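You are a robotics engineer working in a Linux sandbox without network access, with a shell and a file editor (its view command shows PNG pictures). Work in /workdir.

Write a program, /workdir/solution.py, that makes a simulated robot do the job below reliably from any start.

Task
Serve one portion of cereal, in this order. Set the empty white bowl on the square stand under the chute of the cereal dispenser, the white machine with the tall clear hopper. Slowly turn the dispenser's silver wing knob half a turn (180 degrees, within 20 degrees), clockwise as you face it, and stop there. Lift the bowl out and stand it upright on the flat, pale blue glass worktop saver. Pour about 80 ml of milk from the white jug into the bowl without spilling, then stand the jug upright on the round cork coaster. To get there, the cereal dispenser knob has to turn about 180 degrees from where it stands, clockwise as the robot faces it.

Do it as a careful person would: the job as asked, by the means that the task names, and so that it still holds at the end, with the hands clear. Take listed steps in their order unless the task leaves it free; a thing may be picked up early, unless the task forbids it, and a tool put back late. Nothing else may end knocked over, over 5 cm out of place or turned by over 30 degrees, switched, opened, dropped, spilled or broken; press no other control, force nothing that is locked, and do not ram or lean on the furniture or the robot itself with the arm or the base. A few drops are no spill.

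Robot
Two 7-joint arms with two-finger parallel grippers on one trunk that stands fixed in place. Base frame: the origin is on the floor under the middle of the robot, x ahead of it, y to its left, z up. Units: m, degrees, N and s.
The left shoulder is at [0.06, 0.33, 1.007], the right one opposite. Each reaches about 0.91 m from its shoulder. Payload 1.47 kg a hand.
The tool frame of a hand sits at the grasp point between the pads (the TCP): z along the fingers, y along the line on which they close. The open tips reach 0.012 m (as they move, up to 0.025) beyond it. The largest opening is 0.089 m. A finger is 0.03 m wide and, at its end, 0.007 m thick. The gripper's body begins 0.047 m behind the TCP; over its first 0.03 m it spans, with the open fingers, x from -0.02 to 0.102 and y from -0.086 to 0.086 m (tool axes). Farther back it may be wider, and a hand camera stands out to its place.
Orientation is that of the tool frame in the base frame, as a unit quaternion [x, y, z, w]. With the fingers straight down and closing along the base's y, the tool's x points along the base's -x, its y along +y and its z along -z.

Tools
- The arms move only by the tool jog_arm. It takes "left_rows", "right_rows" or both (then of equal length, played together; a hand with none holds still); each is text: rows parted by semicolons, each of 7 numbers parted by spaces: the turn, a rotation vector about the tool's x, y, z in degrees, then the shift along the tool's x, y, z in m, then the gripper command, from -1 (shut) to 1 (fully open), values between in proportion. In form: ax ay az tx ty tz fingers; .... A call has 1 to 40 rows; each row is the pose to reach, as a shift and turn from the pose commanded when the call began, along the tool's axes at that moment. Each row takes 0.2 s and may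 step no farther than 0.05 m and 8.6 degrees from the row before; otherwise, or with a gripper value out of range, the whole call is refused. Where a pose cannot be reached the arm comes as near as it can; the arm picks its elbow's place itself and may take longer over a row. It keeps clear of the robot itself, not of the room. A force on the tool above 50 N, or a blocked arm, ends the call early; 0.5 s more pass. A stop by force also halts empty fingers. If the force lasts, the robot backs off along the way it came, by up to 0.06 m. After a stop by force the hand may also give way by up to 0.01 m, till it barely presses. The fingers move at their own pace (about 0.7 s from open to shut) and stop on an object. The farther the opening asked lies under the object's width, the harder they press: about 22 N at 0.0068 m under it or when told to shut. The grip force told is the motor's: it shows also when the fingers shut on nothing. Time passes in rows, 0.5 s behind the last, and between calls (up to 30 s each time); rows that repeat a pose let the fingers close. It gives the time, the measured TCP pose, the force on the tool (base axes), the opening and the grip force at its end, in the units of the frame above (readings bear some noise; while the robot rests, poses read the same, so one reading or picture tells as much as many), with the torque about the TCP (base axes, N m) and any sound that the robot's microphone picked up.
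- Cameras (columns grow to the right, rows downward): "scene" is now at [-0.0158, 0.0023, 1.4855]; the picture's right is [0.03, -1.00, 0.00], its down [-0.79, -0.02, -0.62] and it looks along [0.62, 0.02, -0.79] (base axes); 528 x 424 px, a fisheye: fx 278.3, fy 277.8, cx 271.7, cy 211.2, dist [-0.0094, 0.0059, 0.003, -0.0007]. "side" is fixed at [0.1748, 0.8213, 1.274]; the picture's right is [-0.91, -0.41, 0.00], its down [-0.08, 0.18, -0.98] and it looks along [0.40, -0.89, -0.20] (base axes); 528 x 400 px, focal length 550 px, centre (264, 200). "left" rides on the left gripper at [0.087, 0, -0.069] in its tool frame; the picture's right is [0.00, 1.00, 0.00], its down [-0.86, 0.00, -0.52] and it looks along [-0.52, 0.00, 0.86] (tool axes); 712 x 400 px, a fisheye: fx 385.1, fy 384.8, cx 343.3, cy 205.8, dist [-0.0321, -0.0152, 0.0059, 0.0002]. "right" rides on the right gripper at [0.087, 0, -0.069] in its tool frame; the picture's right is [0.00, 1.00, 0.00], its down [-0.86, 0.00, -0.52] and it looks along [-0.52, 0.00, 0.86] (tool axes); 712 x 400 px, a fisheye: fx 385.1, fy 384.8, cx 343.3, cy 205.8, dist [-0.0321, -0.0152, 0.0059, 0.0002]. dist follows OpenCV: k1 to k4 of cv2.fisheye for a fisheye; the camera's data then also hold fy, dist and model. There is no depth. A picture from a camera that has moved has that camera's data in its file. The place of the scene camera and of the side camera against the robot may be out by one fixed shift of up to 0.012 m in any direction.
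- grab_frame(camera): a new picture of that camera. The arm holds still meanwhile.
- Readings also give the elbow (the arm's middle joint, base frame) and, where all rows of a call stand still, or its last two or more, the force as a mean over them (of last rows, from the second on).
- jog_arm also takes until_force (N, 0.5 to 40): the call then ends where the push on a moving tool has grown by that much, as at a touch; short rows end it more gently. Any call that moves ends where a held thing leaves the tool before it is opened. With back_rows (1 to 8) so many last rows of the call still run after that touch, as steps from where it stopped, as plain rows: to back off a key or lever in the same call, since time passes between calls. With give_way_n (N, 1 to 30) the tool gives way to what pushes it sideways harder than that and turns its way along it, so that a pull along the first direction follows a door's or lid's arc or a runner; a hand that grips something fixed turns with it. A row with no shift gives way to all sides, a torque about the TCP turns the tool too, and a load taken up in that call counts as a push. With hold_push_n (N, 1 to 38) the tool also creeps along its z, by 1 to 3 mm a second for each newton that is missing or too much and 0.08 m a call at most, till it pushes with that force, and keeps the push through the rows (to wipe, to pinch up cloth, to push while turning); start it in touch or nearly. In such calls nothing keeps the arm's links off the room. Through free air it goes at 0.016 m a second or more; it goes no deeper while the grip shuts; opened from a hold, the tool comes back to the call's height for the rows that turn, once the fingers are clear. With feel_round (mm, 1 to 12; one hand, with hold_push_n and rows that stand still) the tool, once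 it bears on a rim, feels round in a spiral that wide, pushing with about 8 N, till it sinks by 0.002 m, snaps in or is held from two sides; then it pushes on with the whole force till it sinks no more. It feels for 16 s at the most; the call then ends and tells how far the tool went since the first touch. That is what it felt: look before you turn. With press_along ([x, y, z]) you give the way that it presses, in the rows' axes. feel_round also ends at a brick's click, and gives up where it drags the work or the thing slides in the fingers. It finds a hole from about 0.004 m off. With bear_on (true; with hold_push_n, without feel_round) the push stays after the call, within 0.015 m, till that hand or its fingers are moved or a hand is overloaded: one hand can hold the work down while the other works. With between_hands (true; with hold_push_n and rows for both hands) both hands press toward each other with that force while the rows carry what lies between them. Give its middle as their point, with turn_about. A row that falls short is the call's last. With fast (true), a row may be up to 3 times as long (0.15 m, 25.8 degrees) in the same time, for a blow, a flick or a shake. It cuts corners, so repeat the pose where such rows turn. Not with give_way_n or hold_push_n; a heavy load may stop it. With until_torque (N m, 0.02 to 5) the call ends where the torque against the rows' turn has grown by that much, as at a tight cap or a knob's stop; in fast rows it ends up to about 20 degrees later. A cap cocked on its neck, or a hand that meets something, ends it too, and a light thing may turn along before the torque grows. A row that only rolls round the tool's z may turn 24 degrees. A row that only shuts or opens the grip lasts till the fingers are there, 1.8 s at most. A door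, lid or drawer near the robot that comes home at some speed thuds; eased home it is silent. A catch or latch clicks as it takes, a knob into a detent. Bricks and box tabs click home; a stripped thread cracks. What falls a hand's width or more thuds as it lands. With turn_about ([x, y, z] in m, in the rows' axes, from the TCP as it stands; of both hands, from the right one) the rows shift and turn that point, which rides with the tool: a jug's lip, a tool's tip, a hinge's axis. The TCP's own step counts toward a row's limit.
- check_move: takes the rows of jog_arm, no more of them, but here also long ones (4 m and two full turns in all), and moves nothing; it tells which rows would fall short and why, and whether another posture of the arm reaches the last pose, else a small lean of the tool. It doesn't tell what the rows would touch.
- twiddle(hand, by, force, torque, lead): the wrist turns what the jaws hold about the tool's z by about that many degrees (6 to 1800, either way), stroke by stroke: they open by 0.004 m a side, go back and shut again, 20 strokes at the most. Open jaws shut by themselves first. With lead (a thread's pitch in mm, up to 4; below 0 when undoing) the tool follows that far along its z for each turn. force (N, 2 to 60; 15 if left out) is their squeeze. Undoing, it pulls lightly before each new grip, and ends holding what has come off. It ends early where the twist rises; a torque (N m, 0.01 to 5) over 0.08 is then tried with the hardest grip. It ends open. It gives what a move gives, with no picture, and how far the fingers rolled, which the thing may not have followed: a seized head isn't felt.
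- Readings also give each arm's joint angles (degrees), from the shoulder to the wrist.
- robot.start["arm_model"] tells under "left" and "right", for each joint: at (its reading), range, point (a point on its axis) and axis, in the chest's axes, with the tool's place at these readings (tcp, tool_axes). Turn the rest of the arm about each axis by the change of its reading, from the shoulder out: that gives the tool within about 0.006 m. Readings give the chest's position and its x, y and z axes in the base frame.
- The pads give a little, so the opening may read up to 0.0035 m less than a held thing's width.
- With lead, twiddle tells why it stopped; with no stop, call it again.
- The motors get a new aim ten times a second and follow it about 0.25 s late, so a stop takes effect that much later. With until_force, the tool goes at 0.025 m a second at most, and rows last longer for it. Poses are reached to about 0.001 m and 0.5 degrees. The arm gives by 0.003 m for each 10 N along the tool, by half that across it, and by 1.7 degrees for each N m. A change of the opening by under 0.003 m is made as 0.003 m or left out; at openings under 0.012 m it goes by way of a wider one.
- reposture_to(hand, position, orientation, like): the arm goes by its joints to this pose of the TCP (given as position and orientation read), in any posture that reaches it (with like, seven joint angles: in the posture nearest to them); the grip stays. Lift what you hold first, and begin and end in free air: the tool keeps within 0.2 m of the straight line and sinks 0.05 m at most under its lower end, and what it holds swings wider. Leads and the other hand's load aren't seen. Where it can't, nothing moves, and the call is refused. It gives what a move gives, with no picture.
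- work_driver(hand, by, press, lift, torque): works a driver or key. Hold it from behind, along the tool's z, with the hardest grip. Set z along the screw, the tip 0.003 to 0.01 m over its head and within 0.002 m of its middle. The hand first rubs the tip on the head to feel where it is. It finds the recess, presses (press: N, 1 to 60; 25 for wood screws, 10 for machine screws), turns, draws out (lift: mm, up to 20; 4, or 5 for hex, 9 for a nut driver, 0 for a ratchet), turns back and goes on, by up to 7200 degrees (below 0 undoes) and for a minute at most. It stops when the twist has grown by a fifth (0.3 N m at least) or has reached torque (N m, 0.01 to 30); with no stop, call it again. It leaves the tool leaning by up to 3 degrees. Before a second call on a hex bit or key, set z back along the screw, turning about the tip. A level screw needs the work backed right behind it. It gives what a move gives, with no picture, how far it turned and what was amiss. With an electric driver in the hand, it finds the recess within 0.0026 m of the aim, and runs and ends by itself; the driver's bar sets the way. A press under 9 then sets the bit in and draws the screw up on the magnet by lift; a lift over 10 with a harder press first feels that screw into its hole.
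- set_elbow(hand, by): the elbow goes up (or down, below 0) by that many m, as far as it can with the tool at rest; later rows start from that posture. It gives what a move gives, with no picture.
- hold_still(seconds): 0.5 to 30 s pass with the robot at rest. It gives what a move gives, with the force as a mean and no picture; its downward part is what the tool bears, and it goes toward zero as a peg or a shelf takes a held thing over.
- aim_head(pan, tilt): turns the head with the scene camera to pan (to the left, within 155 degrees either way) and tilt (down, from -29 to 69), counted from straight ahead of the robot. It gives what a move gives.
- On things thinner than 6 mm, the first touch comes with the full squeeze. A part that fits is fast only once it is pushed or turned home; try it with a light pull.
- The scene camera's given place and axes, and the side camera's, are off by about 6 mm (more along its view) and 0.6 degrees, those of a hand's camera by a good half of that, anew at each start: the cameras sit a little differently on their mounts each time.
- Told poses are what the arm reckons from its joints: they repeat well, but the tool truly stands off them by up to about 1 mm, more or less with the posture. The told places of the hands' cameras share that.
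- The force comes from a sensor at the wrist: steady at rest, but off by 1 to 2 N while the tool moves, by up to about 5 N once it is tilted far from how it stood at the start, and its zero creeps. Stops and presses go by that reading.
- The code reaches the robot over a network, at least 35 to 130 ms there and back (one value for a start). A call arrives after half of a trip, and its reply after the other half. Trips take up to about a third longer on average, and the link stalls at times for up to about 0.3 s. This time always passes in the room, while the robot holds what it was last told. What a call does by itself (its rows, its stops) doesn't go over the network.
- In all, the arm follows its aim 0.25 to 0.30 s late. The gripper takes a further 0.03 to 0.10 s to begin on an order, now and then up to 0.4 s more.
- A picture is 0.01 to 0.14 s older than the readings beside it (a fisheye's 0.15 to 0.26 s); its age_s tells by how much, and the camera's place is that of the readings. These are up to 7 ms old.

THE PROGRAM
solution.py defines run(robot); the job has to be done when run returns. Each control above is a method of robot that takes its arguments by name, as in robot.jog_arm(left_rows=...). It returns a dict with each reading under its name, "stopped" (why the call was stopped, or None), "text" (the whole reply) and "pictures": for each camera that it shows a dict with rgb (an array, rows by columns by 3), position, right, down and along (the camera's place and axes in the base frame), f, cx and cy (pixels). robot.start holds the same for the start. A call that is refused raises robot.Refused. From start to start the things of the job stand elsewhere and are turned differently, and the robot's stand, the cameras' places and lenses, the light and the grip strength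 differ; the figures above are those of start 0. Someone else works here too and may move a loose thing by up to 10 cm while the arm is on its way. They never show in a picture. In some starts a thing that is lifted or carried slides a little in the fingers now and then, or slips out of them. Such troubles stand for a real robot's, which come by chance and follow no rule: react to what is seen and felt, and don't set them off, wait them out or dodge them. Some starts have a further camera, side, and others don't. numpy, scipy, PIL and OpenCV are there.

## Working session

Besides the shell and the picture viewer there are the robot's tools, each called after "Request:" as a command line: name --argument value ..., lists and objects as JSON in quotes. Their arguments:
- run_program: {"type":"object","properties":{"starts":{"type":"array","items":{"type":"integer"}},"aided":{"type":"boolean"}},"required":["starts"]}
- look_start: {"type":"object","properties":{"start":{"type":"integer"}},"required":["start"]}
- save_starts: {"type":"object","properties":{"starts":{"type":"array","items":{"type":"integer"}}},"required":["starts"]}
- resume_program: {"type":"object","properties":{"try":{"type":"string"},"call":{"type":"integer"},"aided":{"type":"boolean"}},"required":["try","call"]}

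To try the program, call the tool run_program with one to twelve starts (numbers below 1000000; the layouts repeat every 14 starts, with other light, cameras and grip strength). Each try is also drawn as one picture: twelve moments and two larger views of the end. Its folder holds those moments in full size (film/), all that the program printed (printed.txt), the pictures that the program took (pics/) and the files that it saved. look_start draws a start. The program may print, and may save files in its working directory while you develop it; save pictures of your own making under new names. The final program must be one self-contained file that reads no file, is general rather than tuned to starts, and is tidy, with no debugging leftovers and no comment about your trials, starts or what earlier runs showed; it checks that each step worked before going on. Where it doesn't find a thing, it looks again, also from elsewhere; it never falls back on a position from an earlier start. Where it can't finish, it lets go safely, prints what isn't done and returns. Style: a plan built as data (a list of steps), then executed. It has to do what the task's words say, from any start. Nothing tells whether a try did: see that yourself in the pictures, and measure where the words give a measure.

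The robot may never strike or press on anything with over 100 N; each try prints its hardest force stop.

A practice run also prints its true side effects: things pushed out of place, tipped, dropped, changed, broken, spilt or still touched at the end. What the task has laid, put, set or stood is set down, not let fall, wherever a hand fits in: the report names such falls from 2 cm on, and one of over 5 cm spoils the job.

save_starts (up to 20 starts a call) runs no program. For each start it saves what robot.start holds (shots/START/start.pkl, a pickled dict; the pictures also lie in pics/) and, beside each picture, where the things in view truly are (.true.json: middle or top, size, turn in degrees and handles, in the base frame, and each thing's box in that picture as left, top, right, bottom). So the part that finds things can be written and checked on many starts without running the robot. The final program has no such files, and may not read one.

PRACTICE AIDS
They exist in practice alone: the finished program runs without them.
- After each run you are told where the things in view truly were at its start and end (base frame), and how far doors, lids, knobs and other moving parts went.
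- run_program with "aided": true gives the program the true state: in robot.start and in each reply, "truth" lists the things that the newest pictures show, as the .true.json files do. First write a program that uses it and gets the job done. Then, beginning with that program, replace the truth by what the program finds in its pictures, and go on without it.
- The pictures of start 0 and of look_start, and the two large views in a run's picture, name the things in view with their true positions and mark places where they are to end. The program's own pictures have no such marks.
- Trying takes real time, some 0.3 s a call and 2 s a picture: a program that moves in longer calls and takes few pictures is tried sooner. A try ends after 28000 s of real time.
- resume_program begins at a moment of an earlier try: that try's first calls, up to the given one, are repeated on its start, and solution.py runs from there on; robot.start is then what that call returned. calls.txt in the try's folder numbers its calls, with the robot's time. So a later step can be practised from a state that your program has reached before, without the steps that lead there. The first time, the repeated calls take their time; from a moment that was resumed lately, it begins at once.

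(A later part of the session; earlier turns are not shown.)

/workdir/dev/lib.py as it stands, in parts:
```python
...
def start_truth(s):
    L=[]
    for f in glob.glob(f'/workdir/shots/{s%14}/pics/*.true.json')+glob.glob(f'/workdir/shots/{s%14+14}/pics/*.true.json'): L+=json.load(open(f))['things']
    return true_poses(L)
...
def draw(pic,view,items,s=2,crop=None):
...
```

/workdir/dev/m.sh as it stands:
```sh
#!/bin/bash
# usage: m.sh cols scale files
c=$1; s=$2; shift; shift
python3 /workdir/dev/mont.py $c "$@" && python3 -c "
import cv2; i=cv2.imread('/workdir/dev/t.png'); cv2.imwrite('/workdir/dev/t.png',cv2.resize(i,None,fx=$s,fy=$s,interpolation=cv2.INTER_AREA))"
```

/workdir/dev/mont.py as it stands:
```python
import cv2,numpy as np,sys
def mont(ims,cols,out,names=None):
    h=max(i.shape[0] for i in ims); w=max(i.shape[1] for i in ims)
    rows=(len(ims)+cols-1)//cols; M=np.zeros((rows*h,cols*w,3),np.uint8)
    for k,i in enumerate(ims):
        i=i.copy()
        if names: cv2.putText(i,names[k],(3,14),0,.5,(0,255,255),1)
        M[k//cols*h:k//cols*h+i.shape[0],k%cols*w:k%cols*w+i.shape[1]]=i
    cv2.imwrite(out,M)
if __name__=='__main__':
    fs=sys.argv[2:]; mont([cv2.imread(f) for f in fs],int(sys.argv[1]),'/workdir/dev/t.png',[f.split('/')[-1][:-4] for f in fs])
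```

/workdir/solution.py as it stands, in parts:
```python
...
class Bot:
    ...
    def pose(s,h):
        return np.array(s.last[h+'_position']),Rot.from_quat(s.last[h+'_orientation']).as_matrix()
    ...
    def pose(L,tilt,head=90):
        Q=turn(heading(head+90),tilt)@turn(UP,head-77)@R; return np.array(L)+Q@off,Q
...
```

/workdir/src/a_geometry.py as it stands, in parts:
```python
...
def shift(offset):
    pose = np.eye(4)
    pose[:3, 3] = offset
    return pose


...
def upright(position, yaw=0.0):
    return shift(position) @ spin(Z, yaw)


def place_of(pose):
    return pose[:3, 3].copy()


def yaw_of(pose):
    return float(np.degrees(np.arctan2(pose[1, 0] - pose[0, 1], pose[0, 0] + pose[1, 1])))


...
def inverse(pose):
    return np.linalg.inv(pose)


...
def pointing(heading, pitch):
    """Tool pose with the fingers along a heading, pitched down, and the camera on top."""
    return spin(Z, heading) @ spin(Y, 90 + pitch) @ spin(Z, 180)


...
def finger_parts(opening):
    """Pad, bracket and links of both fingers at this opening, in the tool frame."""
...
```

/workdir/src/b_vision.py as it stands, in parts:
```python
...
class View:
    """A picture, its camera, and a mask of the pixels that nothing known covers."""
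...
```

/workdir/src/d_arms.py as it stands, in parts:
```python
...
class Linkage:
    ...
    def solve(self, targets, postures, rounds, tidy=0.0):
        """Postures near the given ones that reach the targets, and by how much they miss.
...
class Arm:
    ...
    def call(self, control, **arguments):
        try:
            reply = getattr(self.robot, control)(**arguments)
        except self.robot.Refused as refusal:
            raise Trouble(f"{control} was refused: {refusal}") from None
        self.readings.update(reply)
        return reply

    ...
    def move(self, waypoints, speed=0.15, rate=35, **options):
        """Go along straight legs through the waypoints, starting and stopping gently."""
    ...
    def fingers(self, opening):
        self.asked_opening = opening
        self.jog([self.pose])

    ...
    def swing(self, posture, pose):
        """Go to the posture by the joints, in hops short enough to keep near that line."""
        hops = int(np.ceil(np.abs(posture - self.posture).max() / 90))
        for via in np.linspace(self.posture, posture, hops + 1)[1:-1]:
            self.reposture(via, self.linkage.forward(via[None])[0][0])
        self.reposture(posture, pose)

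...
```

View /workdir/start0/pics/000_scene.png

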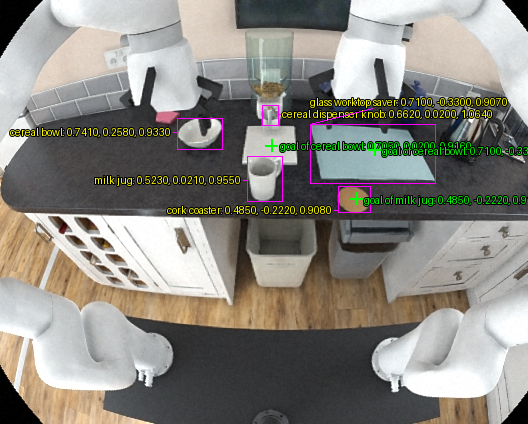

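View /workdir/start0/pics/000_side.png

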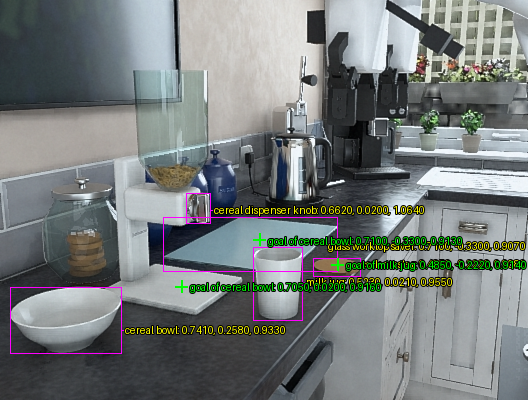

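```bash
cd /workdir && cat > dev/t7.py <<'E'
from lib import *
for s in range(14):
    T=start_truth(s); d=pickle.load(open(f'shots/{s}/start.pkl','rb'))
    D=T.get('dispenser')
    print(s,' '.join(f"{k[:4]}({p[0,3]:.3f},{p[1,3]:.3f},{yaw_of(p):.0f})" for k,p in sorted(T.items())),'L',np.round(d['left_position'],2),'R',np.round(d['right_position'],2),list(d['pictures']))
print(d.keys())
print(d['pictures']['left'].keys())
print(d['text'])
E
python3 dev/t7.py; cat runs/004_start0/printed.txt | cut -c1-260 | head -70
```

```text
0 bowl(0.741,0.258,0) coas(0.485,-0.222,0) disp(0.705,0.020,0) jug(0.506,0.035,-39) save(0.710,-0.330,2) L [0.36 0.16 1.24] R [ 0.37 -0.13  1.24] ['scene', 'right', 'left', 'side']
1 bowl(0.568,0.446,0) coas(0.477,-0.158,0) disp(0.705,0.070,0) jug(0.552,0.017,101) save(0.710,-0.280,2) L [0.31 0.64 1.2 ] R [ 0.31 -0.06  1.24] ['scene', 'right', 'left', 'side']
2 bowl(0.755,0.336,0) coas(0.505,-0.364,0) disp(0.705,-0.030,0) jug(0.498,0.022,19) save(0.710,-0.380,2) L [0.36 0.16 1.25] R [ 0.35 -0.18  1.2 ] ['scene', 'right', 'left', 'side']
3 bowl(0.675,0.434,0) coas(0.500,-0.303,0) disp(0.705,0.070,0) jug(0.522,0.109,45) save(0.710,-0.280,2) L [0.26 0.18 1.3 ] R [ 0.31 -0.08  1.28] ['scene', 'right', 'left', 'side']
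4 bowl(0.595,0.432,0) coas(0.494,-0.266,0) disp(0.705,0.070,0) jug(0.492,-0.003,-3) save(0.710,-0.280,2) L [0.25 0.55 1.28] R [ 0.38 -0.09  1.21] ['scene', 'right', 'left', 'side']
5 bowl(0.732,0.309,0) coas(0.479,-0.269,0) disp(0.705,0.020,0) jug(0.566,0.028,175) save(0.710,-0.330,2) L [0.37 0.14 1.25] R [ 0.38 -0.11  1.21] ['scene', 'right', 'left', 'side']
6 bowl(0.580,0.350,0) coas(0.488,-0.372,0) disp(0.705,-0.030,0) jug(0.492,0.018,-26) save(0.710,-0.380,2) L [0.37 0.12 1.24] R [ 0.28 -0.15  1.3 ] ['scene', 'right', 'left', 'side']
7 bowl(0.636,0.490,0) coas(0.540,-0.305,0) disp(0.755,0.070,0) jug(0.592,0.074,95) save(0.760,-0.280,2) L [0.35 0.18 1.26] R [ 0.31 -0.06  1.26] ['scene', 'right', 'left', 'side']
8 bowl(0.551,0.327,0) coas(0.500,-0.170,0) disp(0.705,0.070,0) jug(0.485,0.028,103) save(0.710,-0.280,2) L [0.35 0.18 1.27] R [ 0.36 -0.14  1.22] ['scene', 'right', 'left', 'side']
9 bowl(0.590,0.238,0) coas(0.500,-0.220,0) disp(0.705,0.020,0) jug(0.524,-0.025,96) save(0.710,-0.330,2) L [0.37 0.13 1.21] R [ 0.36 -0.15  1.26] ['scene', 'right', 'left', 'side']
10 bowl(0.696,0.445,0) coas(0.500,-0.170,0) disp(0.705,0.070,0) jug(0.524,0.127,-94) save(0.710,-0.280,2) L [0.35 0.17 1.25] R [ 0.32 -0.06  1.24] ['scene', 'right', 'left', 'side']
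11 bowl(0.743,0.404,0) coas(0.550,-0.120,0) disp(0.755,0.120,0) jug(0.554,0.102,10) save(0.760,-0.230,2) L [0.34 0.19 1.25] R [ 0.31 -0.08  1.27] ['scene', 'right', 'left', 'side']
12 bowl(0.567,0.270,0) coas(0.502,-0.251,0) disp(0.705,-0.030,0) jug(0.491,-0.121,85) save(0.710,-0.380,2) L [0.37 0.12 1.18] R [ 0.3  -0.13  1.28] ['scene', 'right', 'left', 'side']
13 bowl(0.613,0.451,0) coas(0.555,-0.218,0) disp(0.755,0.070,0) jug(0.553,0.062,-110) save(0.760,-0.280,2) L [0.32 0.23 1.22] R [ 0.31 -0.07  1.23] ['scene', 'right', 'left', 'side']
dict_keys(['stopped', 'text', 'clock', 'left_position', 'left_orientation', 'left_wrist_force', 'left_wrist_torque', 'left_grip_width', 'left_grasp_force', 'left_joint angles', 'left_elbow', 'right_position', 'right_orientation', 'right_wrist_force', 'right_wrist_torque', 'right_grip_width', 'right_grasp_force', 'right_joint angles', 'right_elbow', 'chest position', 'chest axes', 'head pan, tilt', 'pictures', 'arm_model'])
dict_keys(['position', 'right', 'down', 'along', 'f', 'cx', 'cy', 'fy', 'dist', 'model', 'age_s', 'rgb'])
clock: 0.0
left_position: [0.3167, 0.2304, 1.2175]
left_orientation: [0.0, 1.0, -0.001, -0.001]
left_wrist_force: [0.0, 0.0, 0.0]
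left_wrist_torque: [0.0, 0.0, 0.0]
left_grip_width: 0.0888
left_grasp_force: 0.0
left_joint angles: [62.9, -34.9, -22.4, 102.1, -13.3, 110.3, -140.4]
left_elbow: [0.0202, 0.4528, 1.2749]
right_position: [0.3125, -0.0684, 1.2334]
right_orientation: [0.0, 1.0, 0.0, 0.0]
right_wrist_force: [0.0, 0.0, 0.0]
right_wrist_torque: [0.0, 0.0, 0.0]
right_grip_width: 0.0888
right_grasp_force: 0.1
right_joint angles: [41.1, -13.3, 3.8, 85.9, 0.9, 107.4, -135.0]
right_elbow: [0.045, -0.3379, 1.304]
chest position: [0.0, 0.0001, 1.007]
chest axes: [[1.0, -0.0002, 0.0], [0.0002, 1.0, 0.0], [0.0, 0.0, 1.0]]
head pan, tilt: [4.3, 28.8]
left t 3.1 at [0.3504 0.4    1.2497] err 0.0005 0.3 q [58.4, -36.2, -36.2, 89.5, -23.3, 118.9, -164.1] F [0.1, 0.3, 0.1] [-0.05, 0.02, 0.0] w 0.0888
repost right 7.7 [ 44. -19.   1. 113. -18.  67.  47.] 8.381432327118998e-05 [41.6, -19.0, 3.3, 113.6, -16.7, 67.0, 46.0] [0.4194, -0.0497, 1.1503] None
right t 9.3 at [0.4731 0.0318 1.0521] err 0.0018 0.2 q [41.0, -0.2, 6.1, 109.9, -21.2, 53.9, 54.2] F [0.3, 0.4, -0.2] [-0.05, 0.03, -0.05] w 0.0888
right t 11.5 at [0.5059 0.0337 0.9817] err 0.0011 0.3 q [39.2, 7.4, 4.8, 112.4, -24.4, 43.7, 56.3] F [0.4, 0.3, 0.1] [-0.04, 0.07, -0.02] w 0.0888
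weigh 15.3 [0.3, 0.3, 0.0] [-0.04, 0.05, -0.02]
[0.34, 0.14, 0.05]
right jaws 0.0732 21.5 F [-0.4, 0.2, 0.1] [-0.02, 0.01, -0.02]
right t 18.4 at [0.5065 0.0342 0.9989] err 0.0004 0.0 q [39.1, 6.5, 5.1, 110.7, -23.3, 46.0, 54.8] F [0.3, 0.2, -3.6] [-0.01, 0.06, -0.03] w 0.0732
weigh 22.0 [0.4, 0.4, -3.5] [-0.03, 0.07, -0.04]
[0.26, 0.17, -3.52]
    {'name': 'milk jug', 'centre': [0.524, 0.02, 0.972], 'yaw': -39.0, 'tilt': 0, 'foot_top_z': [0.922, 1.023]}
right t 28.3 at [ 0.6185 -0.4704  1.001 ] err 0.0025 0.2 q [20.6, 10.6, -43.7, 107.4, 33.9, 53.3, -69.2] F [0.4, 0.1, -3.5] [-0.03, 0.07, -0.03] w 0.0732
    {'name': 'milk jug', 'centre': [0.64, -0.475, 0.975], 'yaw': -13.0, 'tilt': 0, 'foot_top_z': [0.925, 1.025]}
STOP stopped in row 6 (right hand): the force on the tool changed by as much as was asked; the commanded pose now lies on the row's line, as far along as the tool got
right t 30.3 at [ 0.6184 -0.4697  0.9866] err 0.0107 0.1 q [20.1, 11.4, -43.0, 108.8, 35.3, 51.5, -70.5] F [0.1, -0.1, -2.0] [0.01, 0.02, 0.0] w 0.0732
right jaws 0.0888 0.1 F [0.2, 0.2, 0.1] [-0.04, 0.04, -0.02]
    {'name': 'milk jug', 'centre': [0.64, -0.474, 0.96], 'yaw': -13.0, 'tilt': 0, 'foot_top_z': [0.91, 1.01]}
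right t 33.3 at [ 0.5828 -0.491   1.0758] err 0.0010 0.1 q [19.7, 1.3, -44.7, 104.1, 24.0, 61.9, -63.5] F [0.2, 0.3, -0.1] [-0.05, 0.03, -0.02] w 0.0888
right t 35.7 at [ 0.4495 -0.4497  1.2002] err 0.0006 0.0 q [15.8, -28.3, -30.9, 107.9, 3.0, 78.4, -44.1] F [0.3, 0.2, 0.1] [-0.02, 0.04, -0.01] w 0.0888
repost left 37.9 [   0.    9.  -15.   95.   34.   66. -166.] 6.807705740773038e-05 [-0.7, 9.2, -14.8, 95.0, 34.6, 65.7, -166.4] [0.6453, 0.3729, 1.0816] None
left jaws 0.0348 0.1 F [0.8, -0.6, 0.1] [0.08, 0.11, -0.01]
left t 40.6 at [0.6763 0.3356 1.0061] err 0.0003 0.0 q [1.6, 15.5, -11.6, 98.8, 38.2, 54.7, -168.5] F [0.5, -0.3, 0.8] [0.07, 0.1, -0.01] w 0.0348
left t 42.6 at [0.6967 0.3106 0.9547] err 0.0007 0.0 q [2.6, 21.4, -9.1, 98.9, 41.1, 48.2, -170.1] F [0.5, -0.6, 0.5] [0.09, 0.09, 0.01] w 0.0348
weigh 45.4 [0.6, -0.5, 0.4] [0.07, 0.1, -0.01]
left jaws 0.0065 21.5 F [0.7, -0.7, 0.0] [0.22, 0.21, 0.0]
    {'name': 'cereal bowl', 'centre': [0.741, 0.256, 0.94], 'yaw': -177.0, 'tilt': 5, 'foot_top_z': [0.903, 0.976]}
left t 49.7 at [0.6958 0.3107 0.9765] err 0.0010 0.0 q [2.8, 19.9, -9.5, 97.5, 38.9, 50.4, -167.7] F [0.6, -0.3, -2.6] [0.16, 0.21, -0.02] w 0.0065
weigh 52.3 [0.6, -0.3, -2.3] [0.19, 0.21, -0.01]
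    {'name': 'cereal bowl', 'centre': [0.739, 0.257, 0.961], 'yaw': -177.0, 'tilt': 5, 'foot_top_z': [0.925, 0.997]}
left t 56.2 at [0.6762 0.086  0.978 ] err 0.0012 0.3 q [1.4, 25.3, 16.3, 91.2, 26.0, 47.9, -159.6] F [0.8, -0.2, -2.1] [0.24, 0.17, -0.05] w 0.0067
    {'name': 'cereal bowl', 'centre': [0.698, 0.019, 0.963], 'yaw': 163.0, 'tilt': 5, 'foot_top_z': [0.926, 1.0]}
STOP stopped in row 6 (left hand): the force on the tool changed by as much as was asked; the commanded pose now lies on the row's line, as far along as the tool got
left t 58.4 at [0.6763 0.0847 0.9632] err 0.0070 0.0 q [1.4, 26.2, 16.6, 92.3, 26.4, 46.0, -160.5] F [0.5, -0.1, -1.3] [0.21, 0.15, -0.04] w 0.0067
left jaws 0.0293 0.0 F [0.5, 2.0, -4.2] [0.04, 0.1, 0.0]
    {'name': 'cereal bowl', 'centre': [0.698, 0.016, 0.945], 'yaw': 162.0, 'tilt': 0, 'foot_top_z': [0.917, 0.974]}
left t 61.5 at [0.6689 0.1042 1.0015] err 0.0016 0.2 q [-0.8, 22.0, 16.6, 91.9, 26.5, 51.2, -160.3] F [0.6, -0.5, 0.0] [0.06, 0.08, -0.03] w 0.0304
left t 62.8 at [0.6422 0.1799 1.0007] err 0.0008 0.2 q [-8.4, 14.5, 15.6, 101.3, 31.4, 53.7, -170.1] F [0.4, -0.7, 0.3] [0.1, 0.06, -0.02] w 0.0304
left t 64.7 at [0.48   0.2007 1.1198] err 0.0007 0.1 q [-10.9, -20.3, 11.3, 119.3, 36.0, 71.9, -168.6] F [0.5, -0.4, -0.4] [0.02, 0.05, -0.02] w 0.0304
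repost left 71.6 [  24.  -22.   17.  147. -122.   48.  141.] 9.378361926184789e-05 [24.0, -22.0, 17.0, 147.1, -121.5, 48.5, 140.9] [0.5002, 0.0996, 1.0998] None
left t 73.7 at [0.5601 0.0212 1.0653] err 0.0018 0.3 q [25.0, 1.4, 21.2, 131.0, -122.9, 59.5, 141.1] F [1.0, -1.3, 0.3] [-0.02, 0.05, 0.2] w 0.0304
left jaws 0.0404 0.0 F [0.8, -1.3, 0.0] [-0.02, 0.01, 0.19]
left t 78.0 at [0.6372 0.0207 1.0646] err 0.0009 0.4 q [21.7, 11.8, 18.0, 118.8, -130.3, 55.6, 141.3] F [0.5, -1.3, 0.2] [-0.02, 0.04, 0.2] w 0.0404
weigh 79.7 [0.8, -1.3, 0.0] [-0.02, 0.01, 0.2]
left jaws 0.012 21.8 F [0.4, -3.1, 0.1] [-0.05, -0.11, 0.2]
left t 84.8 at [0.6363 0.0189 1.064 ] err 0.0013 0.3 q [24.1, 11.8, 15.6, 118.6, -129.7, 55.1, 96.6] F [-0.2, -4.6, 0.2] [-0.01, 0.03, 0.05] w 0.012
    {'name': 'cereal bowl', 'centre': [0.698, 0.017, 0.945], 'yaw': 162.0, 'tilt': 0, 'foot_top_z': [0.917, 0.974]}
    {'name': 'cereal dispenser stand', 'top': [0.704, 0.02, 0.916], 'yaw': -90.0}
    {'name': 'cereal dispenser knob', 'centre': [0.661, 0.02, 1.064], 'now': 44.9}
    {'name': 'cereal dispenser', 'centre': [0.719, 0.02, 1.1], 'yaw': -90.0, 'tilt': 0, 'foot_top_z': [0.905, 1.295]}
left t 88.8 at [0.6363 0.0189 1.0638] err 0.0013 0.4 q [26.4, 11.6, 13.1, 118.5, -129.4, 54.5, 51.3] F [-1.5, -5.5, -0.1] [-0.03, 0.01, 0.06] w 0.012
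    {'name': 'cereal bowl', 'centre': [0.698, 0.017, 0.945], 'yaw': 162.0, 'tilt': 0, 'foot_top_z': [0.917, 0.974]}
    {'name': 'cereal dispenser stand', 'top': [0.705, 0.02, 0.916], 'yaw': -90.0}
    {'name': 'cereal dispenser knob', 'centre': [0.661, 0.02, 1.064], 'now': 90.3}
    {'name': 'cereal dispenser', 'centre': [0.72, 0.02, 1.1], 'yaw': -90.0, 'tilt': 0, 'foot_top_z': [0.905, 1.295]}
left t 92.6 at [0.6367 0.0205 1.0634] err 0.0008 0.2 q [28.6, 11.5, 10.6, 118.6, -129.4, 54.2, 7.1] F [-1.3, -5.3, 0.0] [-0.04, -0.03, 0.06] w 0.012
    {'name': 'cereal bowl', 'centre': [0.698, 0.018, 0.945], 'yaw': 161.0, 'tilt': 0, 'foot_top_z': [0.917, 0.974]}
    {'name': 'cereal dispenser stand', 'top': [0.705, 0.021, 0.916], 'yaw': -90.0}
    {'name': 'cereal dispenser knob', 'centre': [0.661, 0.021, 1.064], 'now': 135.0}
    {'name': 'cereal dispenser', 'centre': [0.72, 0.021, 1.1], 'yaw': -90.0, 'tilt': 0, 'foot_top_z': [0.905, 1.295]}
left t 96.7 at [0.6368 0.0208 1.0633] err 0.0011 0.3 q [31.0, 11.6, 8.2, 118.4, -128.9, 54.4, -38.2] F [-4.4, -2.8, 0.3] [-0.07, -0.09, -0.01] w 0.012
    {'name': 'cereal bowl', 'centre': [0.698, 0.018, 0.945], 'yaw': 161.0, 'tilt': 0, 'foot_top_z': [0.917, 0.974]}
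    {'name': 'cereal dispenser stand', 'top': [0.705, 0.021, 0.916], 'yaw': -90.0}
    {'name': 'cereal dispenser knob', 'centre': [0.661, 0.021, 1.064], 'now': 180.3}
    {'name': 'cereal dispenser', 'centre': [0.72, 0.021, 1.1], 'yaw': -90.0, 'tilt': 0, 'foot_top_z': [0.905, 1.295]}
left jaws 0.0396 0.1 F [0.9, -1.2, -0.1] [-0.02, 0.0, 0.2]
left t 100.5 at [0.5521 0.021  1.0657] err 0.0029 0.4 q [35.0, 0.6, 12.2, 132.0, -121.5, 60.5, -39.3] F [1.1, -1.0, -0.1] [-0.01, -0.02, 0.15] w 0.0396
[{'name': 'cereal bowl', 'centre': [0.698, 0.018, 0.945], 'size': [0.15, 0.15, 0.057], 'yaw': 161.0, 'tilt': 0, 'foot_top_z': [0.917, 0.974]}, {'name': 'cereal dispenser stand', 'top': [0.705, 0.021, 0.916], 'size': [0.16, 0.16], 'yaw': -90.0}, {'name': 'cerea
```

```bash
cd /workdir && cat > dev/true.py <<'E'
import pickle, time
np.set_printoptions(precision=4,suppress=True,linewidth=170)
def true_poses(things):
    T={}
    for t in things:
        n=t['name']
        if n=='cereal bowl': T['bowl']=upright([*t['centre'][:2],t['centre'][2]-.0285])
        if n=='milk jug': T['jug']=upright([*t['centre'][:2],t['centre'][2]-.05],t['yaw'])@shift([-.0215,0,0])
        if n=='cork coaster': T['coaster']=upright([*t['centre'][:2],.905])
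        if n=='glass worktop saver': T['saver']=upright([*t['centre'][:2],.905],t['yaw']+90)
        if n=='cereal dispenser stand': T['dispenser']=upright([*t['top'][:2],.905],t['yaw']+90)
    return T
E
cat > dev/e6.py <<'E'
def run(robot):
    readings=dict(robot.start); arms={s:Arm(robot,readings,s) for s in('left','right')}
    L,R=arms['left'],arms['right']; data=[]; T={}
    def pic(c,tag):
        rep=L.call('grab_frame',camera=c); T.update(true_poses(rep['truth']))
        data.append(dict(cam=c,tag=tag,pic=rep['pictures'][c],pose={s:a.pose for s,a in arms.items()},opening={s:a.opening for s,a in arms.items()},readings={k:v for k,v in readings.items() if k not in('pictures','truth')},truth=dict(T)))
    def goto(a,pose,like=None):
        q,m=a.linkage.solve(pose[None],(a.posture if like is None else np.array(like,float))[None],30,tidy=.3)
        a.swing(q[0],pose); print(a.side,readings['clock'],q[0].round(),m,a.posture)
    L.call('aim_head',pan=0,tilt=40)
    for a in (L,R):
        goto(a,shift((.36,a.sign*.55,1.2))@pointing(0,45),[-50,-42,-4,130,36,66,-61])
    pic('scene','survey')
    for a in (L,R):
        pic(a.side,'open'); a.fingers(.03); pic(a.side,'30'); a.fingers(OPEN)
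    print(T.keys())
    J=place_of(T['jug'])+.076*Z
    P=shift(J)@pointing(15,65)
    goto(R,P@shift(-.16*Z)); pic('right','jug far')
    R.move([P@shift(-.07*Z)]); pic('right','jug near')
    R.move([P@shift(-.16*Z)]); 
    goto(R,shift(place_of(T['coaster'])+(-.04,0,.18))@pointing(0,55)); pic('right','coaster')
    goto(R,shift(place_of(T['saver'])+(-.17,0,.22))@pointing(0,35)); pic('right','saver')
    goto(R,shift(place_of(T['dispenser'])+(-.12,-.17,.2))@pointing(50,35)); pic('right','stand')
    goto(R,shift((.36,-.55,1.2))@pointing(0,45))
    goto(L,shift(place_of(T['bowl'])+(-.08,0,.18))@pointing(0,50)); pic('left','bowl')
    goto(L,shift(place_of(T['dispenser'])+(-.12,.17,.2))@pointing(-50,35)); pic('left','stand')
    goto(L,shift(place_of(T['dispenser'])+(-.2,0,.21))@pointing(0,15)); pic('left','knob')
    pickle.dump(data,open('data.pkl','wb'))
E
cat src/*.py dev/true.py dev/e6.py > solution.py
```

```text
(no output)
```

Request:
run_program --starts '[21,22,23,24,25,26]' --aided true

```text
start 21: the program ran to its end; ended at 37 s after 33 calls; force stops 0; side effects: none; picture: runs/007_start21/film.png
truly, at the start (base frame, m): cereal bowl middle [0.636, 0.49, 0.933], turned 114.0 degrees; cereal dispenser stand top [0.755, 0.07, 0.916], turned -90.0 degrees; cereal dispenser knob middle [0.712, 0.07, 1.064], turned to 0.0 degrees (shut 0.0, open 360.0); glass worktop saver middle [0.76, -0.28, 0.907], turned -88.0 degrees; milk jug middle [0.59, 0.095, 0.955], turned 95.0 degrees; cork coaster middle [0.54, -0.305, 0.908], turned 10.0 degrees
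truly, at the end (base frame, m): cereal bowl middle [0.636, 0.49, 0.933], turned 114.0 degrees; cereal dispenser stand top [0.755, 0.07, 0.916], turned -90.0 degrees; cereal dispenser knob middle [0.712, 0.07, 1.064], turned to 0.0 degrees (shut 0.0, open 360.0); glass worktop saver middle [0.76, -0.28, 0.907], turned -88.0 degrees; milk jug middle [0.59, 0.095, 0.955], turned 95.0 degrees; cork coaster middle [0.54, -0.305, 0.908], turned 10.0 degrees; cereal dispenser middle [0.77, 0.07, 1.1], turned -90.0 degrees; biscuit jar lid middle [0.97, 0.07, 1.078], turned -80.0 degrees; oat biscuit middle [0.967, 0.071, 0.97], turned -80.0 degrees; oat biscuit middle [0.972, 0.072, 0.981], turned -80.0 degrees; biscuit jar middle [0.97, 0.07, 0.985], turned -80.0 degrees; oat biscuit middle [0.966, 0.07, 0.948], turned -80.0 degrees; oat biscuit middle [0.974, 0.066, 0.959], turned -80.0 degrees
truly, parts that move: cereal dispenser knob turns from 0 (shut) to 360 (open) degrees: 0 at the start, 0 to 0 on the way, 0 at the end
left 5.3 [-52. -42.  -2. 130.  37.  67. -61.] [0.] [-49.3 -42.2  -4.1 130.3  35.3  65.9 -60.2]
right 9.1 [-52. -42.  -2. 130.  37.  67. -61.] [0.] [-49.4 -42.2  -4.  130.2  35.2  65.9 -60.1]
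dict_keys(['bowl', 'dispenser', 'saver', 'jug', 'coaster'])
right 18.9 [-72. -30.  94.  89.  26.  64.   9.] [0.] [-71.4 -30.5  94.3  88.8  26.5  64.1   8.8]
right 25.3 [-24. -35.  24. 141.  22.  38. -13.] [0.] [-22.7 -35.1  23.  140.7  20.9  38.2 -12.2]
right 26.8 [-23. -23.  29. 138.  20.   8.  -8.] [0.] [-24.3 -22.8  30.8 137.7  21.1   8.   -9. ]
right 29.3 [ 27.   0. -10. 113.  61.  31. -78.] [0.] [  8.5   0.4   8.5 113.4  60.9  30.5 -77.3]
right 31.2 [-34. -44. -13. 131.  25.  61. -52.] [0.] [-32.4 -44.3 -14.  131.4  24.2  60.4 -51.6]
left 32.7 [-45. -17.  22. 129.  38.  35. -47.] [0.] [-44.7 -17.4  21.7 129.1  37.   34.3 -46.4]
left 34.6 [-21.  -3.  18. 114.  63.  48. -89.] [0.] [-24.4  -2.5  21.3 114.3  63.1  48.3 -89.1]
left 37.0 [-58. -46.  86. 113. 145. -13. -95.] [0.] [-57.3 -45.8  87.5 115.  136.6 -12.2 -85.1]

start 22: the program ran to its end; ended at 36 s after 33 calls; force stops 0; side effects: none; picture: runs/007_start22/film.png
truly, at the start (base frame, m): cereal bowl middle [0.551, 0.327, 0.933], turned 8.0 degrees; cereal dispenser stand top [0.705, 0.07, 0.916], turned -90.0 degrees; cereal dispenser knob middle [0.662, 0.07, 1.064], turned to 0.0 degrees (shut 0.0, open 360.0); glass worktop saver middle [0.71, -0.28, 0.907], turned -88.0 degrees; milk jug middle [0.48, 0.049, 0.955], turned 103.0 degrees; cork coaster middle [0.5, -0.17, 0.908], turned -90.0 degrees
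truly, at the end (base frame, m): cereal bowl middle [0.551, 0.327, 0.933], turned 8.0 degrees; cereal dispenser stand top [0.705, 0.07, 0.916], turned -90.0 degrees; cereal dispenser knob middle [0.662, 0.07, 1.064], turned to 0.0 degrees (shut 0.0, open 360.0); glass worktop saver middle [0.71, -0.28, 0.907], turned -88.0 degrees; milk jug middle [0.48, 0.049, 0.955], turned 103.0 degrees; cork coaster middle [0.5, -0.17, 0.908], turned -90.0 degrees; cereal dispenser middle [0.72, 0.07, 1.1], turned -90.0 degrees; biscuit jar lid middle [0.92, 0.07, 1.078], turned -80.0 degrees; kettle switch middle [0.671, -0.68, 0.943], turned to 0.0 degrees (shut 0.0, open 14.0); oat biscuit middle [0.917, 0.071, 0.97], turned -80.0 degrees; oat biscuit middle [0.922, 0.072, 0.981], turned -80.0 degrees; biscuit jar middle [0.92, 0.07, 0.985], turned -80.0 degrees; oat biscuit middle [0.916, 0.07, 0.948], turned -80.0 degrees; oat biscuit middle [0.924, 0.066, 0.959], turned -80.0 degrees
truly, parts that move: cereal dispenser knob turns from 0 (shut) to 360 (open) degrees: 0 at the start, 0 to 0 on the way, 0 at the end; kettle switch turns from 0 (shut) to 14 (open) degrees: 0 at the start, 0 to 0 on the way, 0 at the end
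left 4.8 [-52. -42.  -2. 130.  37.  67. -61.] [0.] [-49.3 -42.2  -4.  130.1  34.8  65.9 -59.9]
right 8.6 [-52. -42.  -2. 130.  37.  67. -61.] [0.] [-49.4 -42.3  -4.1 130.3  35.3  65.9 -60.4]
dict_keys(['bowl', 'dispenser', 'saver', 'jug', 'coaster'])
right 16.6 [-34. -40.  61. 111.  31.  66.   5.] [0.] [-32.6 -37.8  60.4 111.5  29.   64.6   7.2]
right 22.1 [-15. -41.  35. 140.  16.  41.  11.] [0.] [-13.5 -40.3  34.1 140.4  15.2  41.1  11.5]
right 23.6 [-12. -32.  19. 146.  13.  10.  -2.] [0.] [-11.4 -32.1  18.4 146.3  11.9  10.1  -1.4]
right 26.1 [ 65. -12. -42. 125.  49.  22. -69.] [0.] [ 62.5 -12.  -40.  124.6  49.6  22.4 -69.8]
right 28.8 [-16. -48. -23. 132.  11.  57. -41.] [0.] [-15.9 -48.5 -23.2 132.1  10.   56.9 -40.3]
left 30.3 [-31. -47.  27. 148.  38.  39. -27.] [0.] [-29.6 -46.1  25.9 148.4  35.7  37.8 -25.8]
left 32.6 [  2. -12.  -4. 124.  61.  47. -89.] [0.] [  2.2 -12.1  -4.3 124.5  61.4  46.3 -88.9]
left 36.3 [-41. -22.  91. 129.  91. -37. -48.] [0.] [-40.4 -22.6  90.9 129.5  90.9 -36.1 -47.8]

start 23: the program ran to its end; ended at 37 s after 33 calls; force stops 0; side effects: none; picture: runs/007_start23/film.png
truly, at the start (base frame, m): cereal bowl middle [0.59, 0.238, 0.933], turned 158.0 degrees; cereal dispenser stand top [0.705, 0.02, 0.916], turned -90.0 degrees; cereal dispenser knob middle [0.662, 0.02, 1.064], turned to 0.0 degrees (shut 0.0, open 360.0); glass worktop saver middle [0.71, -0.33, 0.907], turned -88.0 degrees; milk jug middle [0.522, -0.004, 0.955], turned 96.0 degrees; cork coaster middle [0.5, -0.22, 0.908], turned -90.0 degrees
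truly, at the end (base frame, m): cereal bowl middle [0.59, 0.238, 0.933], turned 158.0 degrees; cereal dispenser stand top [0.705, 0.02, 0.916], turned -90.0 degrees; cereal dispenser knob middle [0.662, 0.02, 1.064], turned to 0.0 degrees (shut 0.0, open 360.0); glass worktop saver middle [0.71, -0.33, 0.907], turned -88.0 degrees; milk jug middle [0.522, -0.004, 0.955], turned 96.0 degrees; cork coaster middle [0.5, -0.22, 0.908], turned -90.0 degrees; cereal dispenser middle [0.72, 0.02, 1.1], turned -90.0 degrees; biscuit jar lid middle [0.92, 0.02, 1.078], turned -80.0 degrees; oat biscuit middle [0.917, 0.021, 0.97], turned -80.0 degrees; oat biscuit middle [0.922, 0.022, 0.981], turned -80.0 degrees; biscuit jar middle [0.92, 0.02, 0.985], turned -80.0 degrees; kettle switch middle [0.671, -0.73, 0.943], turned to 0.0 degrees (shut 0.0, open 14.0); oat biscuit middle [0.916, 0.02, 0.948], turned -80.0 degrees; oat biscuit middle [0.924, 0.016, 0.959], turned -80.0 degrees
truly, parts that move: cereal dispenser knob turns from 0 (shut) to 360 (open) degrees: 0 at the start, 0 to 0 on the way, 0 at the end; kettle switch turns from 0 (shut) to 14 (open) degrees: 0 at the start, 0 to 0 on the way, 0 at the end
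left 5.2 [-52. -42.  -2. 130.  37.  67. -62.] [0.] [-49.5 -42.2  -3.9 130.2  35.1  66.1 -60. ]
right 9.1 [-52. -42.  -2. 130.  37.  67. -61.] [0.] [-49.2 -42.   -4.2 130.2  35.3  66.1 -60.3]
dict_keys(['bowl', 'dispenser', 'saver', 'jug', 'coaster'])
right 17.0 [-35. -35.  57. 114.  29.  63.  -0.] [0.] [-33.  -33.2  55.6 114.   26.6  61.7   1.1]
right 23.3 [-16. -43.  29. 143.  18.  41.   3.] [0.] [-15.8 -42.9  29.3 143.3  18.5  41.6   2.5]
right 24.8 [-10. -32.  12. 147.  21.  10. -16.] [0.] [-11.6 -31.8  13.1 146.1  23.6  11.  -17.7]
right 26.8 [ 48. -14. -33. 126.  53.  29. -76.] [0.] [ 47.6 -13.7 -32.1 126.1  52.4  28.2 -75.7]
right 29.0 [-21. -47. -21. 132.  14.  58. -44.] [0.] [-20.6 -47.1 -20.7 132.   14.3  57.7 -43.8]
left 30.8 [-34. -41.  42. 141.  35.  34. -13.] [0.] [-31.9 -39.8  40.6 140.8  33.4  33.7 -11.2]
left 33.3 [  3. -12.   2. 125.  63.  41. -85.] [0.] [  3.3 -12.    1.9 125.   62.9  40.7 -85.3]
left 37.0 [ 15.  15.  52. 118.  79. -69. -56.] [0.] [ 17.5  14.8  49.3 117.6  79.2 -68.7 -56.2]

start 24: the program ran to its end; ended at 38 s after 33 calls; force stops 0; side effects: none; picture: runs/007_start24/film.png
truly, at the start (base frame, m): cereal bowl middle [0.696, 0.445, 0.933], turned -10.0 degrees; cereal dispenser stand top [0.705, 0.07, 0.916], turned -90.0 degrees; cereal dispenser knob middle [0.662, 0.07, 1.064], turned to 0.0 degrees (shut 0.0, open 360.0); glass worktop saver middle [0.71, -0.28, 0.907], turned -88.0 degrees; milk jug middle [0.524, 0.105, 0.955], turned -94.0 degrees; cork coaster middle [0.5, -0.17, 0.908], turned -90.0 degrees; cereal dispenser middle [0.72, 0.07, 1.1], turned -90.0 degrees
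truly, at the end (base frame, m): cereal bowl middle [0.696, 0.445, 0.933], turned -10.0 degrees; cereal dispenser stand top [0.705, 0.07, 0.916], turned -90.0 degrees; cereal dispenser knob middle [0.662, 0.07, 1.064], turned to 0.0 degrees (shut 0.0, open 360.0); glass worktop saver middle [0.71, -0.28, 0.907], turned -88.0 degrees; milk jug middle [0.524, 0.105, 0.955], turned -94.0 degrees; cork coaster middle [0.5, -0.17, 0.908], turned -90.0 degrees; cereal dispenser middle [0.72, 0.07, 1.1], turned -90.0 degrees; biscuit jar lid middle [0.92, 0.07, 1.078], turned -80.0 degrees; kettle switch middle [0.671, -0.68, 0.943], turned to 0.0 degrees (shut 0.0, open 14.0); oat biscuit middle [0.917, 0.071, 0.97], turned -80.0 degrees; oat biscuit middle [0.922, 0.072, 0.981], turned -80.0 degrees; biscuit jar middle [0.92, 0.07, 0.985], turned -80.0 degrees; oat biscuit middle [0.916, 0.07, 0.948], turned -80.0 degrees; oat biscuit middle [0.924, 0.066, 0.959], turned -80.0 degrees
truly, parts that move: cereal dispenser knob turns from 0 (shut) to 360 (open) degrees: 0 at the start, 0 to 0 on the way, 0 at the end; kettle switch turns from 0 (shut) to 14 (open) degrees: 0 at the start, 0 to 0 on the way, 0 at the end; wall switch of the power bank socket turns from -12 (shut) to 12 (open) degrees: 12 at the start, 12 to 12 on the way, 12 at the end
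left 5.8 [-52. -42.  -2. 130.  37.  67. -61.] [0.] [-49.3 -42.2  -4.  130.4  35.2  65.9 -60. ]
right 9.3 [-52. -42.  -2. 130.  37.  67. -61.] [0.] [-49.2 -42.2  -4.2 130.3  35.1  65.8 -60.2]
dict_keys(['bowl', 'dispenser', 'saver', 'jug', 'coaster'])
right 19.1 [-61. -38.  87.  89.  32.  68.  13.] [0.] [-60.5 -37.2  87.1  89.2  31.2  67.9  13.7]
right 25.7 [-14. -40.  34. 140.  15.  41.  12.] [0.] [-13.8 -40.3  34.3 140.3  15.5  41.1  11.7]
right 27.4 [-12. -32.  19. 146.  13.  10.  -2.] [0.] [-11.6 -32.   18.7 146.2  12.8  10.1  -2.3]
right 29.7 [ 64. -12. -41. 125.  49.  22. -70.] [0.] [ 61.2 -11.7 -38.8 124.6  49.9  22.5 -70. ]
right 32.3 [-17. -48. -23. 132.  11.  57. -41.] [0.] [-16.  -48.6 -23.3 132.3  10.4  56.7 -40.7]
left 33.8 [-50. -10.  35. 122.  29.  29. -34.] [0.] [-48.   -9.3  33.4 122.2  28.2  29.2 -33.2]
left 35.8 [-26. -13.  21. 124.  67.  52. -91.] [0.] [-24.3 -12.8  19.3 124.   66.3  51.1 -91.2]
left 38.0 [-45. -46.  82. 121. 136. -16. -83.] [0.] [-44.6 -46.   82.8 122.8 130.8 -16.  -77.6]

start 25: the program ran to its end; ended at 41 s after 33 calls; force stops 0; side effects: none; picture: runs/007_start25/film.png
truly, at the start (base frame, m): cereal bowl middle [0.743, 0.404, 0.933], turned -4.0 degrees; cereal dispenser stand top [0.755, 0.12, 0.916], turned -90.0 degrees; cereal dispenser knob middle [0.712, 0.12, 1.064], turned to 0.0 degrees (shut 0.0, open 360.0); glass worktop saver middle [0.76, -0.23, 0.907], turned -88.0 degrees; milk jug middle [0.575, 0.106, 0.955], turned 10.0 degrees; cork coaster middle [0.55, -0.12, 0.908], turned -90.0 degrees
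truly, at the end (base frame, m): cereal bowl middle [0.743, 0.404, 0.933], turned -4.0 degrees; cereal dispenser stand top [0.755, 0.12, 0.916], turned -90.0 degrees; cereal dispenser knob middle [0.712, 0.12, 1.064], turned to 0.0 degrees (shut 0.0, open 360.0); glass worktop saver middle [0.76, -0.23, 0.907], turned -88.0 degrees; milk jug middle [0.575, 0.106, 0.955], turned 10.0 degrees; cork coaster middle [0.55, -0.12, 0.908], turned -90.0 degrees; cereal dispenser middle [0.77, 0.12, 1.1], turned -90.0 degrees; biscuit jar lid middle [0.97, 0.12, 1.078], turned -80.0 degrees; oat biscuit middle [0.967, 0.121, 0.97], turned -80.0 degrees; oat biscuit middle [0.972, 0.122, 0.981], turned -80.0 degrees; biscuit jar middle [0.97, 0.12, 0.985], turned -80.0 degrees; oat biscuit middle [0.966, 0.12, 0.948], turned -80.0 degrees; oat biscuit middle [0.974, 0.116, 0.959], turned -80.0 degrees
truly, parts that move: cereal dispenser knob turns from 0 (shut) to 360 (open) degrees: 0 at the start, 0 to 0 on the way, 0 at the end
left 7.6 [-52. -42.  -2. 130.  37.  67. -62.] [0.] [-49.1 -42.   -4.2 130.   35.   66.  -59.9]
right 10.1 [-52. -42.  -2. 130.  37.  67. -61.] [0.] [-49.5 -42.1  -4.  130.2  35.3  66.1 -60.2]
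dict_keys(['bowl', 'dispenser', 'saver', 'jug', 'coaster'])
right 20.6 [-64. -34.  89.  90.  30.  66.  11.] [0.] [-64.  -33.9  89.1  90.   29.3  65.8  11.4]
right 27.0 [-26. -30.  49. 129.  13.  39.  18.] [0.] [-26.4 -29.8  49.1 129.   12.8  39.   17.4]
right 28.7 [-26. -23.  37. 136.   8.   8.   8.] [0.] [-26.6 -23.2  37.1 136.3   8.    8.7   8.1]
right 31.4 [ 27.   3.  -5. 111.  59.  26. -72.] [0.] [ 25.8   3.4  -3.  110.5  58.6  26.3 -72.2]
right 33.4 [-25. -46. -18. 132.  18.  59. -47.] [0.] [-24.4 -46.3 -18.5 132.1  17.8  58.1 -46.5]
left 35.2 [-56.  -1.  48. 116.  13.  26. -18.] [0.] [-44.1  -0.9  36.2 115.4  12.7  26.4 -17.1]
left 37.7 [-39.  -1.  29. 113.  62.  54. -92.] [0.] [-41.5  -1.6  31.8 112.5  61.9  53.9 -91.7]
left 40.5 [ -54.  -45.   78.  120.  150.   -6. -103.] [0.] [ -53.7  -44.7   78.1  120.5  149.6   -6.6 -103. ]

start 26: the program ran to its end; ended at 37 s after 33 calls; force stops 0; side effects: none; picture: runs/007_start26/film.png
truly, at the start (base frame, m): cereal bowl middle [0.567, 0.27, 0.933], turned -132.0 degrees; cereal dispenser stand top [0.705, -0.03, 0.916], turned -90.0 degrees; cereal dispenser knob middle [0.662, -0.03, 1.064], turned to 0.0 degrees (shut 0.0, open 360.0); glass worktop saver middle [0.71, -0.38, 0.907], turned -88.0 degrees; milk jug middle [0.493, -0.1, 0.955], turned 85.0 degrees; cork coaster middle [0.502, -0.251, 0.908], turned 99.0 degrees
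truly, at the end (base frame, m): cereal bowl middle [0.567, 0.27, 0.933], turned -132.0 degrees; cereal dispenser stand top [0.705, -0.03, 0.916], turned -90.0 degrees; cereal dispenser knob middle [0.662, -0.03, 1.064], turned to 0.0 degrees (shut 0.0, open 360.0); glass worktop saver middle [0.71, -0.38, 0.907], turned -88.0 degrees; milk jug middle [0.493, -0.1, 0.955], turned 85.0 degrees; cork coaster middle [0.502, -0.251, 0.908], turned 99.0 degrees; cereal dispenser middle [0.72, -0.03, 1.1], turned -90.0 degrees; biscuit jar lid middle [0.92, -0.03, 1.078], turned -80.0 degrees; oat biscuit middle [0.917, -0.028, 0.97], turned -80.0 degrees; oat biscuit middle [0.922, -0.027, 0.981], turned -80.0 degrees; biscuit jar middle [0.92, -0.03, 0.985], turned -80.0 degrees; oat biscuit middle [0.916, -0.03, 0.948], turned -80.0 degrees; oat biscuit middle [0.924, -0.033, 0.959], turned -80.0 degrees
truly, parts that move: cereal dispenser knob turns from 0 (shut) to 360 (open) degrees: 0 at the start, 0 to 0 on the way, 0 at the end
left 4.9 [-52. -42.  -2. 130.  37.  67. -61.] [0.] [-49.4 -42.3  -4.  130.3  35.3  65.9 -60. ]
right 9.0 [-52. -42.  -2. 130.  37.  67. -61.] [0.] [-49.6 -42.2  -3.9 130.2  35.3  66.  -60.3]
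dict_keys(['bowl', 'dispenser', 'saver', 'jug', 'coaster'])
right 17.2 [-25. -44.  38. 127.  30.  66. -12.] [0.] [-24.5 -43.3  37.7 126.9  29.4  65.3 -11.2]
right 23.4 [-18. -43.  26. 145.  20.  42.  -3.] [0.] [-18.1 -43.5  26.6 144.5  21.   41.7  -3.8]
right 25.2 [ -9. -31.   4. 145.  28.  11. -29.] [0.] [ -8.1 -30.6   3.6 145.3  27.7  11.5 -28.7]
right 27.2 [ 42. -15. -34. 126.  52.  34. -80.] [0.] [ 40.9 -15.  -33.1 126.   52.4  35.  -80.4]
right 29.4 [-23. -47. -19. 132.  16.  58. -45.] [0.] [-21.5 -47.  -20.2 132.   15.3  57.6 -44.6]
left 31.1 [-31. -45.  35. 145.  36.  37. -18.] [0.] [-30.2 -44.7  34.9 145.1  35.7  36.3 -16.8]
left 33.3 [  5. -11.   8. 124.  64.  35. -82.] [0.] [  4.7 -10.5   7.7 124.2  64.1  35.1 -81.8]
left 37.2 [ 32.  22.  39. 106.  80. -72. -60.] [0.] [ 33.6  22.1  37.6 105.5  80.7 -71.9 -60.2]
```

```bash
cd /workdir; ls runs/007_start21 runs/007_start21/pics | tr '\n' ' '; dev/m.sh 4 0.62 $(ls runs/007_start21/pics/*.png | tail -13 | tail -12)
```

```text
runs/007_start21: calls.txt data.pkl film film.png pics printed.txt solution.py  runs/007_start21/pics: 000_left.json 000_left.png 000_right.json 000_right.png 000_scene.json 000_scene.png 000_side.json 000_side.png 007_scene.json 007_scene.png 008_left.json 008_left.png 010_left.json 010_left.png 012_right.json 012_right.png 014_right.json 014_right.png 019_right.json 019_right.png 022_right.json 022_right.png 025_right.json 025_right.png 028_right.json 028_right.png 030_right.json 030_right.png 034_left.json 034_left.png 036_left.json 036_left.png 038_left.json 038_left.png 
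```

View /workdir/dev/t.png

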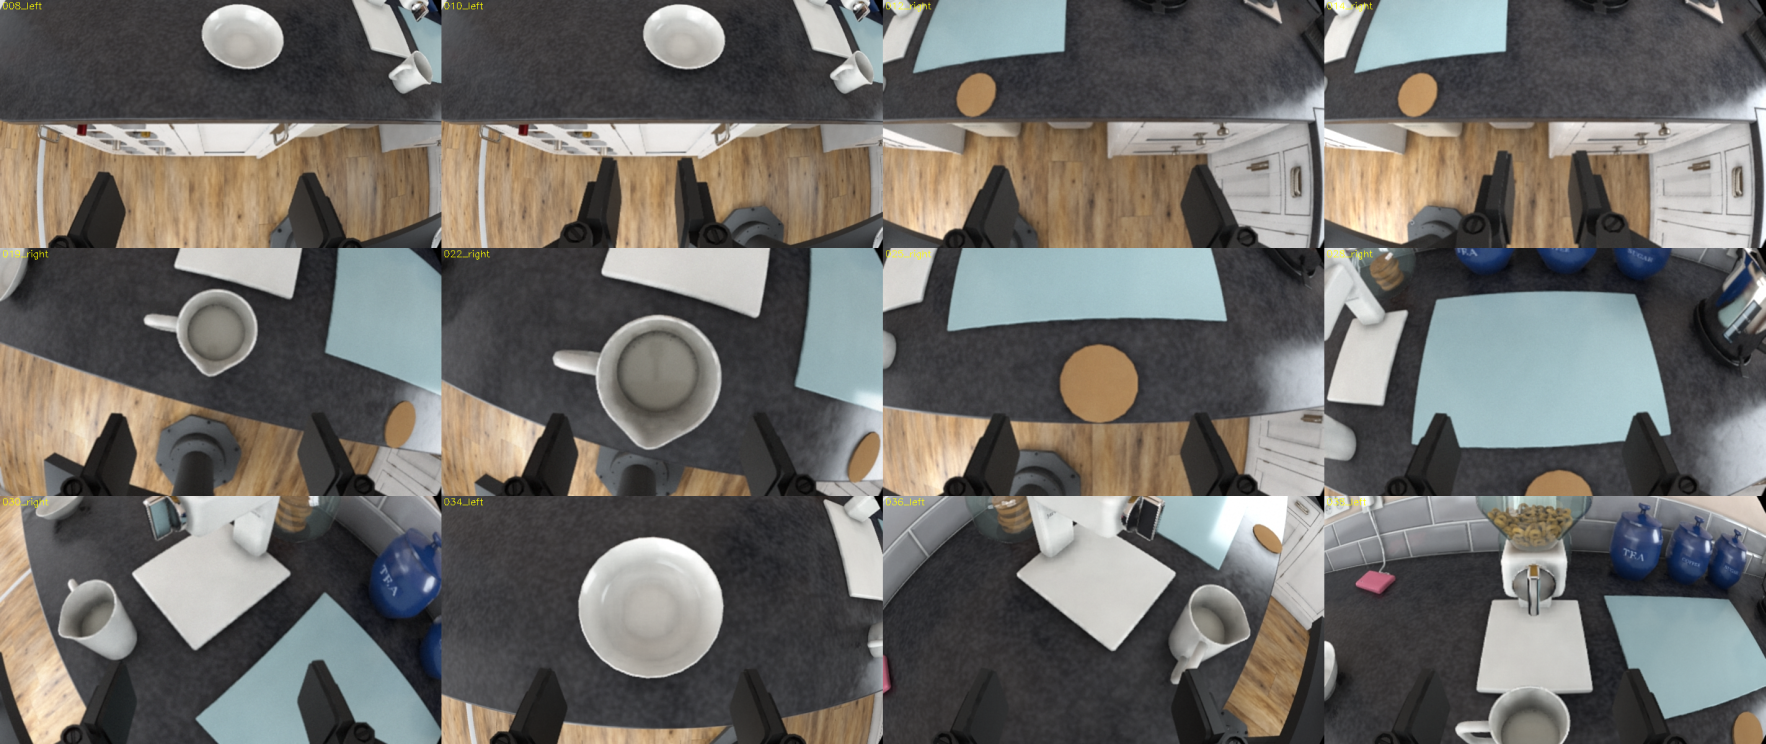

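```bash
cd /workdir && cat > dev/t8.py <<'E'
from lib import *
D=pickle.load(open('runs/007_start21/data.pkl','rb'))
ims=[]
for d in D[3:5]:
    pic=d['pic']; v=View(pic); P=d['pose'][d['cam']]; o=d['opening'][d['cam']]
    pic=dict(pic); pic['rgb']=(255*(pic['rgb']/255.)**.5).astype(np.uint8)
    im=draw(pic,v,[(Look(finger_parts(o),[],BLACK),P)],s=3)
    ims.append(im[700:,300:1900]); print(inverse(P)@v.camera)
cv2.imwrite('dev/t.png',np.vstack(ims))
E
python3 dev/t8.py
```

```text
[[ 0.0004 -0.8557 -0.5174  0.0871]
 [ 1.      0.0003  0.0002 -0.0002]
 [-0.     -0.5174  0.8557 -0.0688]
 [ 0.      0.      0.      1.    ]]
[[ 0.0004 -0.8558 -0.5173  0.0871]
 [ 1.      0.0003  0.0003 -0.0002]
 [-0.0001 -0.5173  0.8558 -0.0688]
 [ 0.      0.      0.      1.    ]]
```

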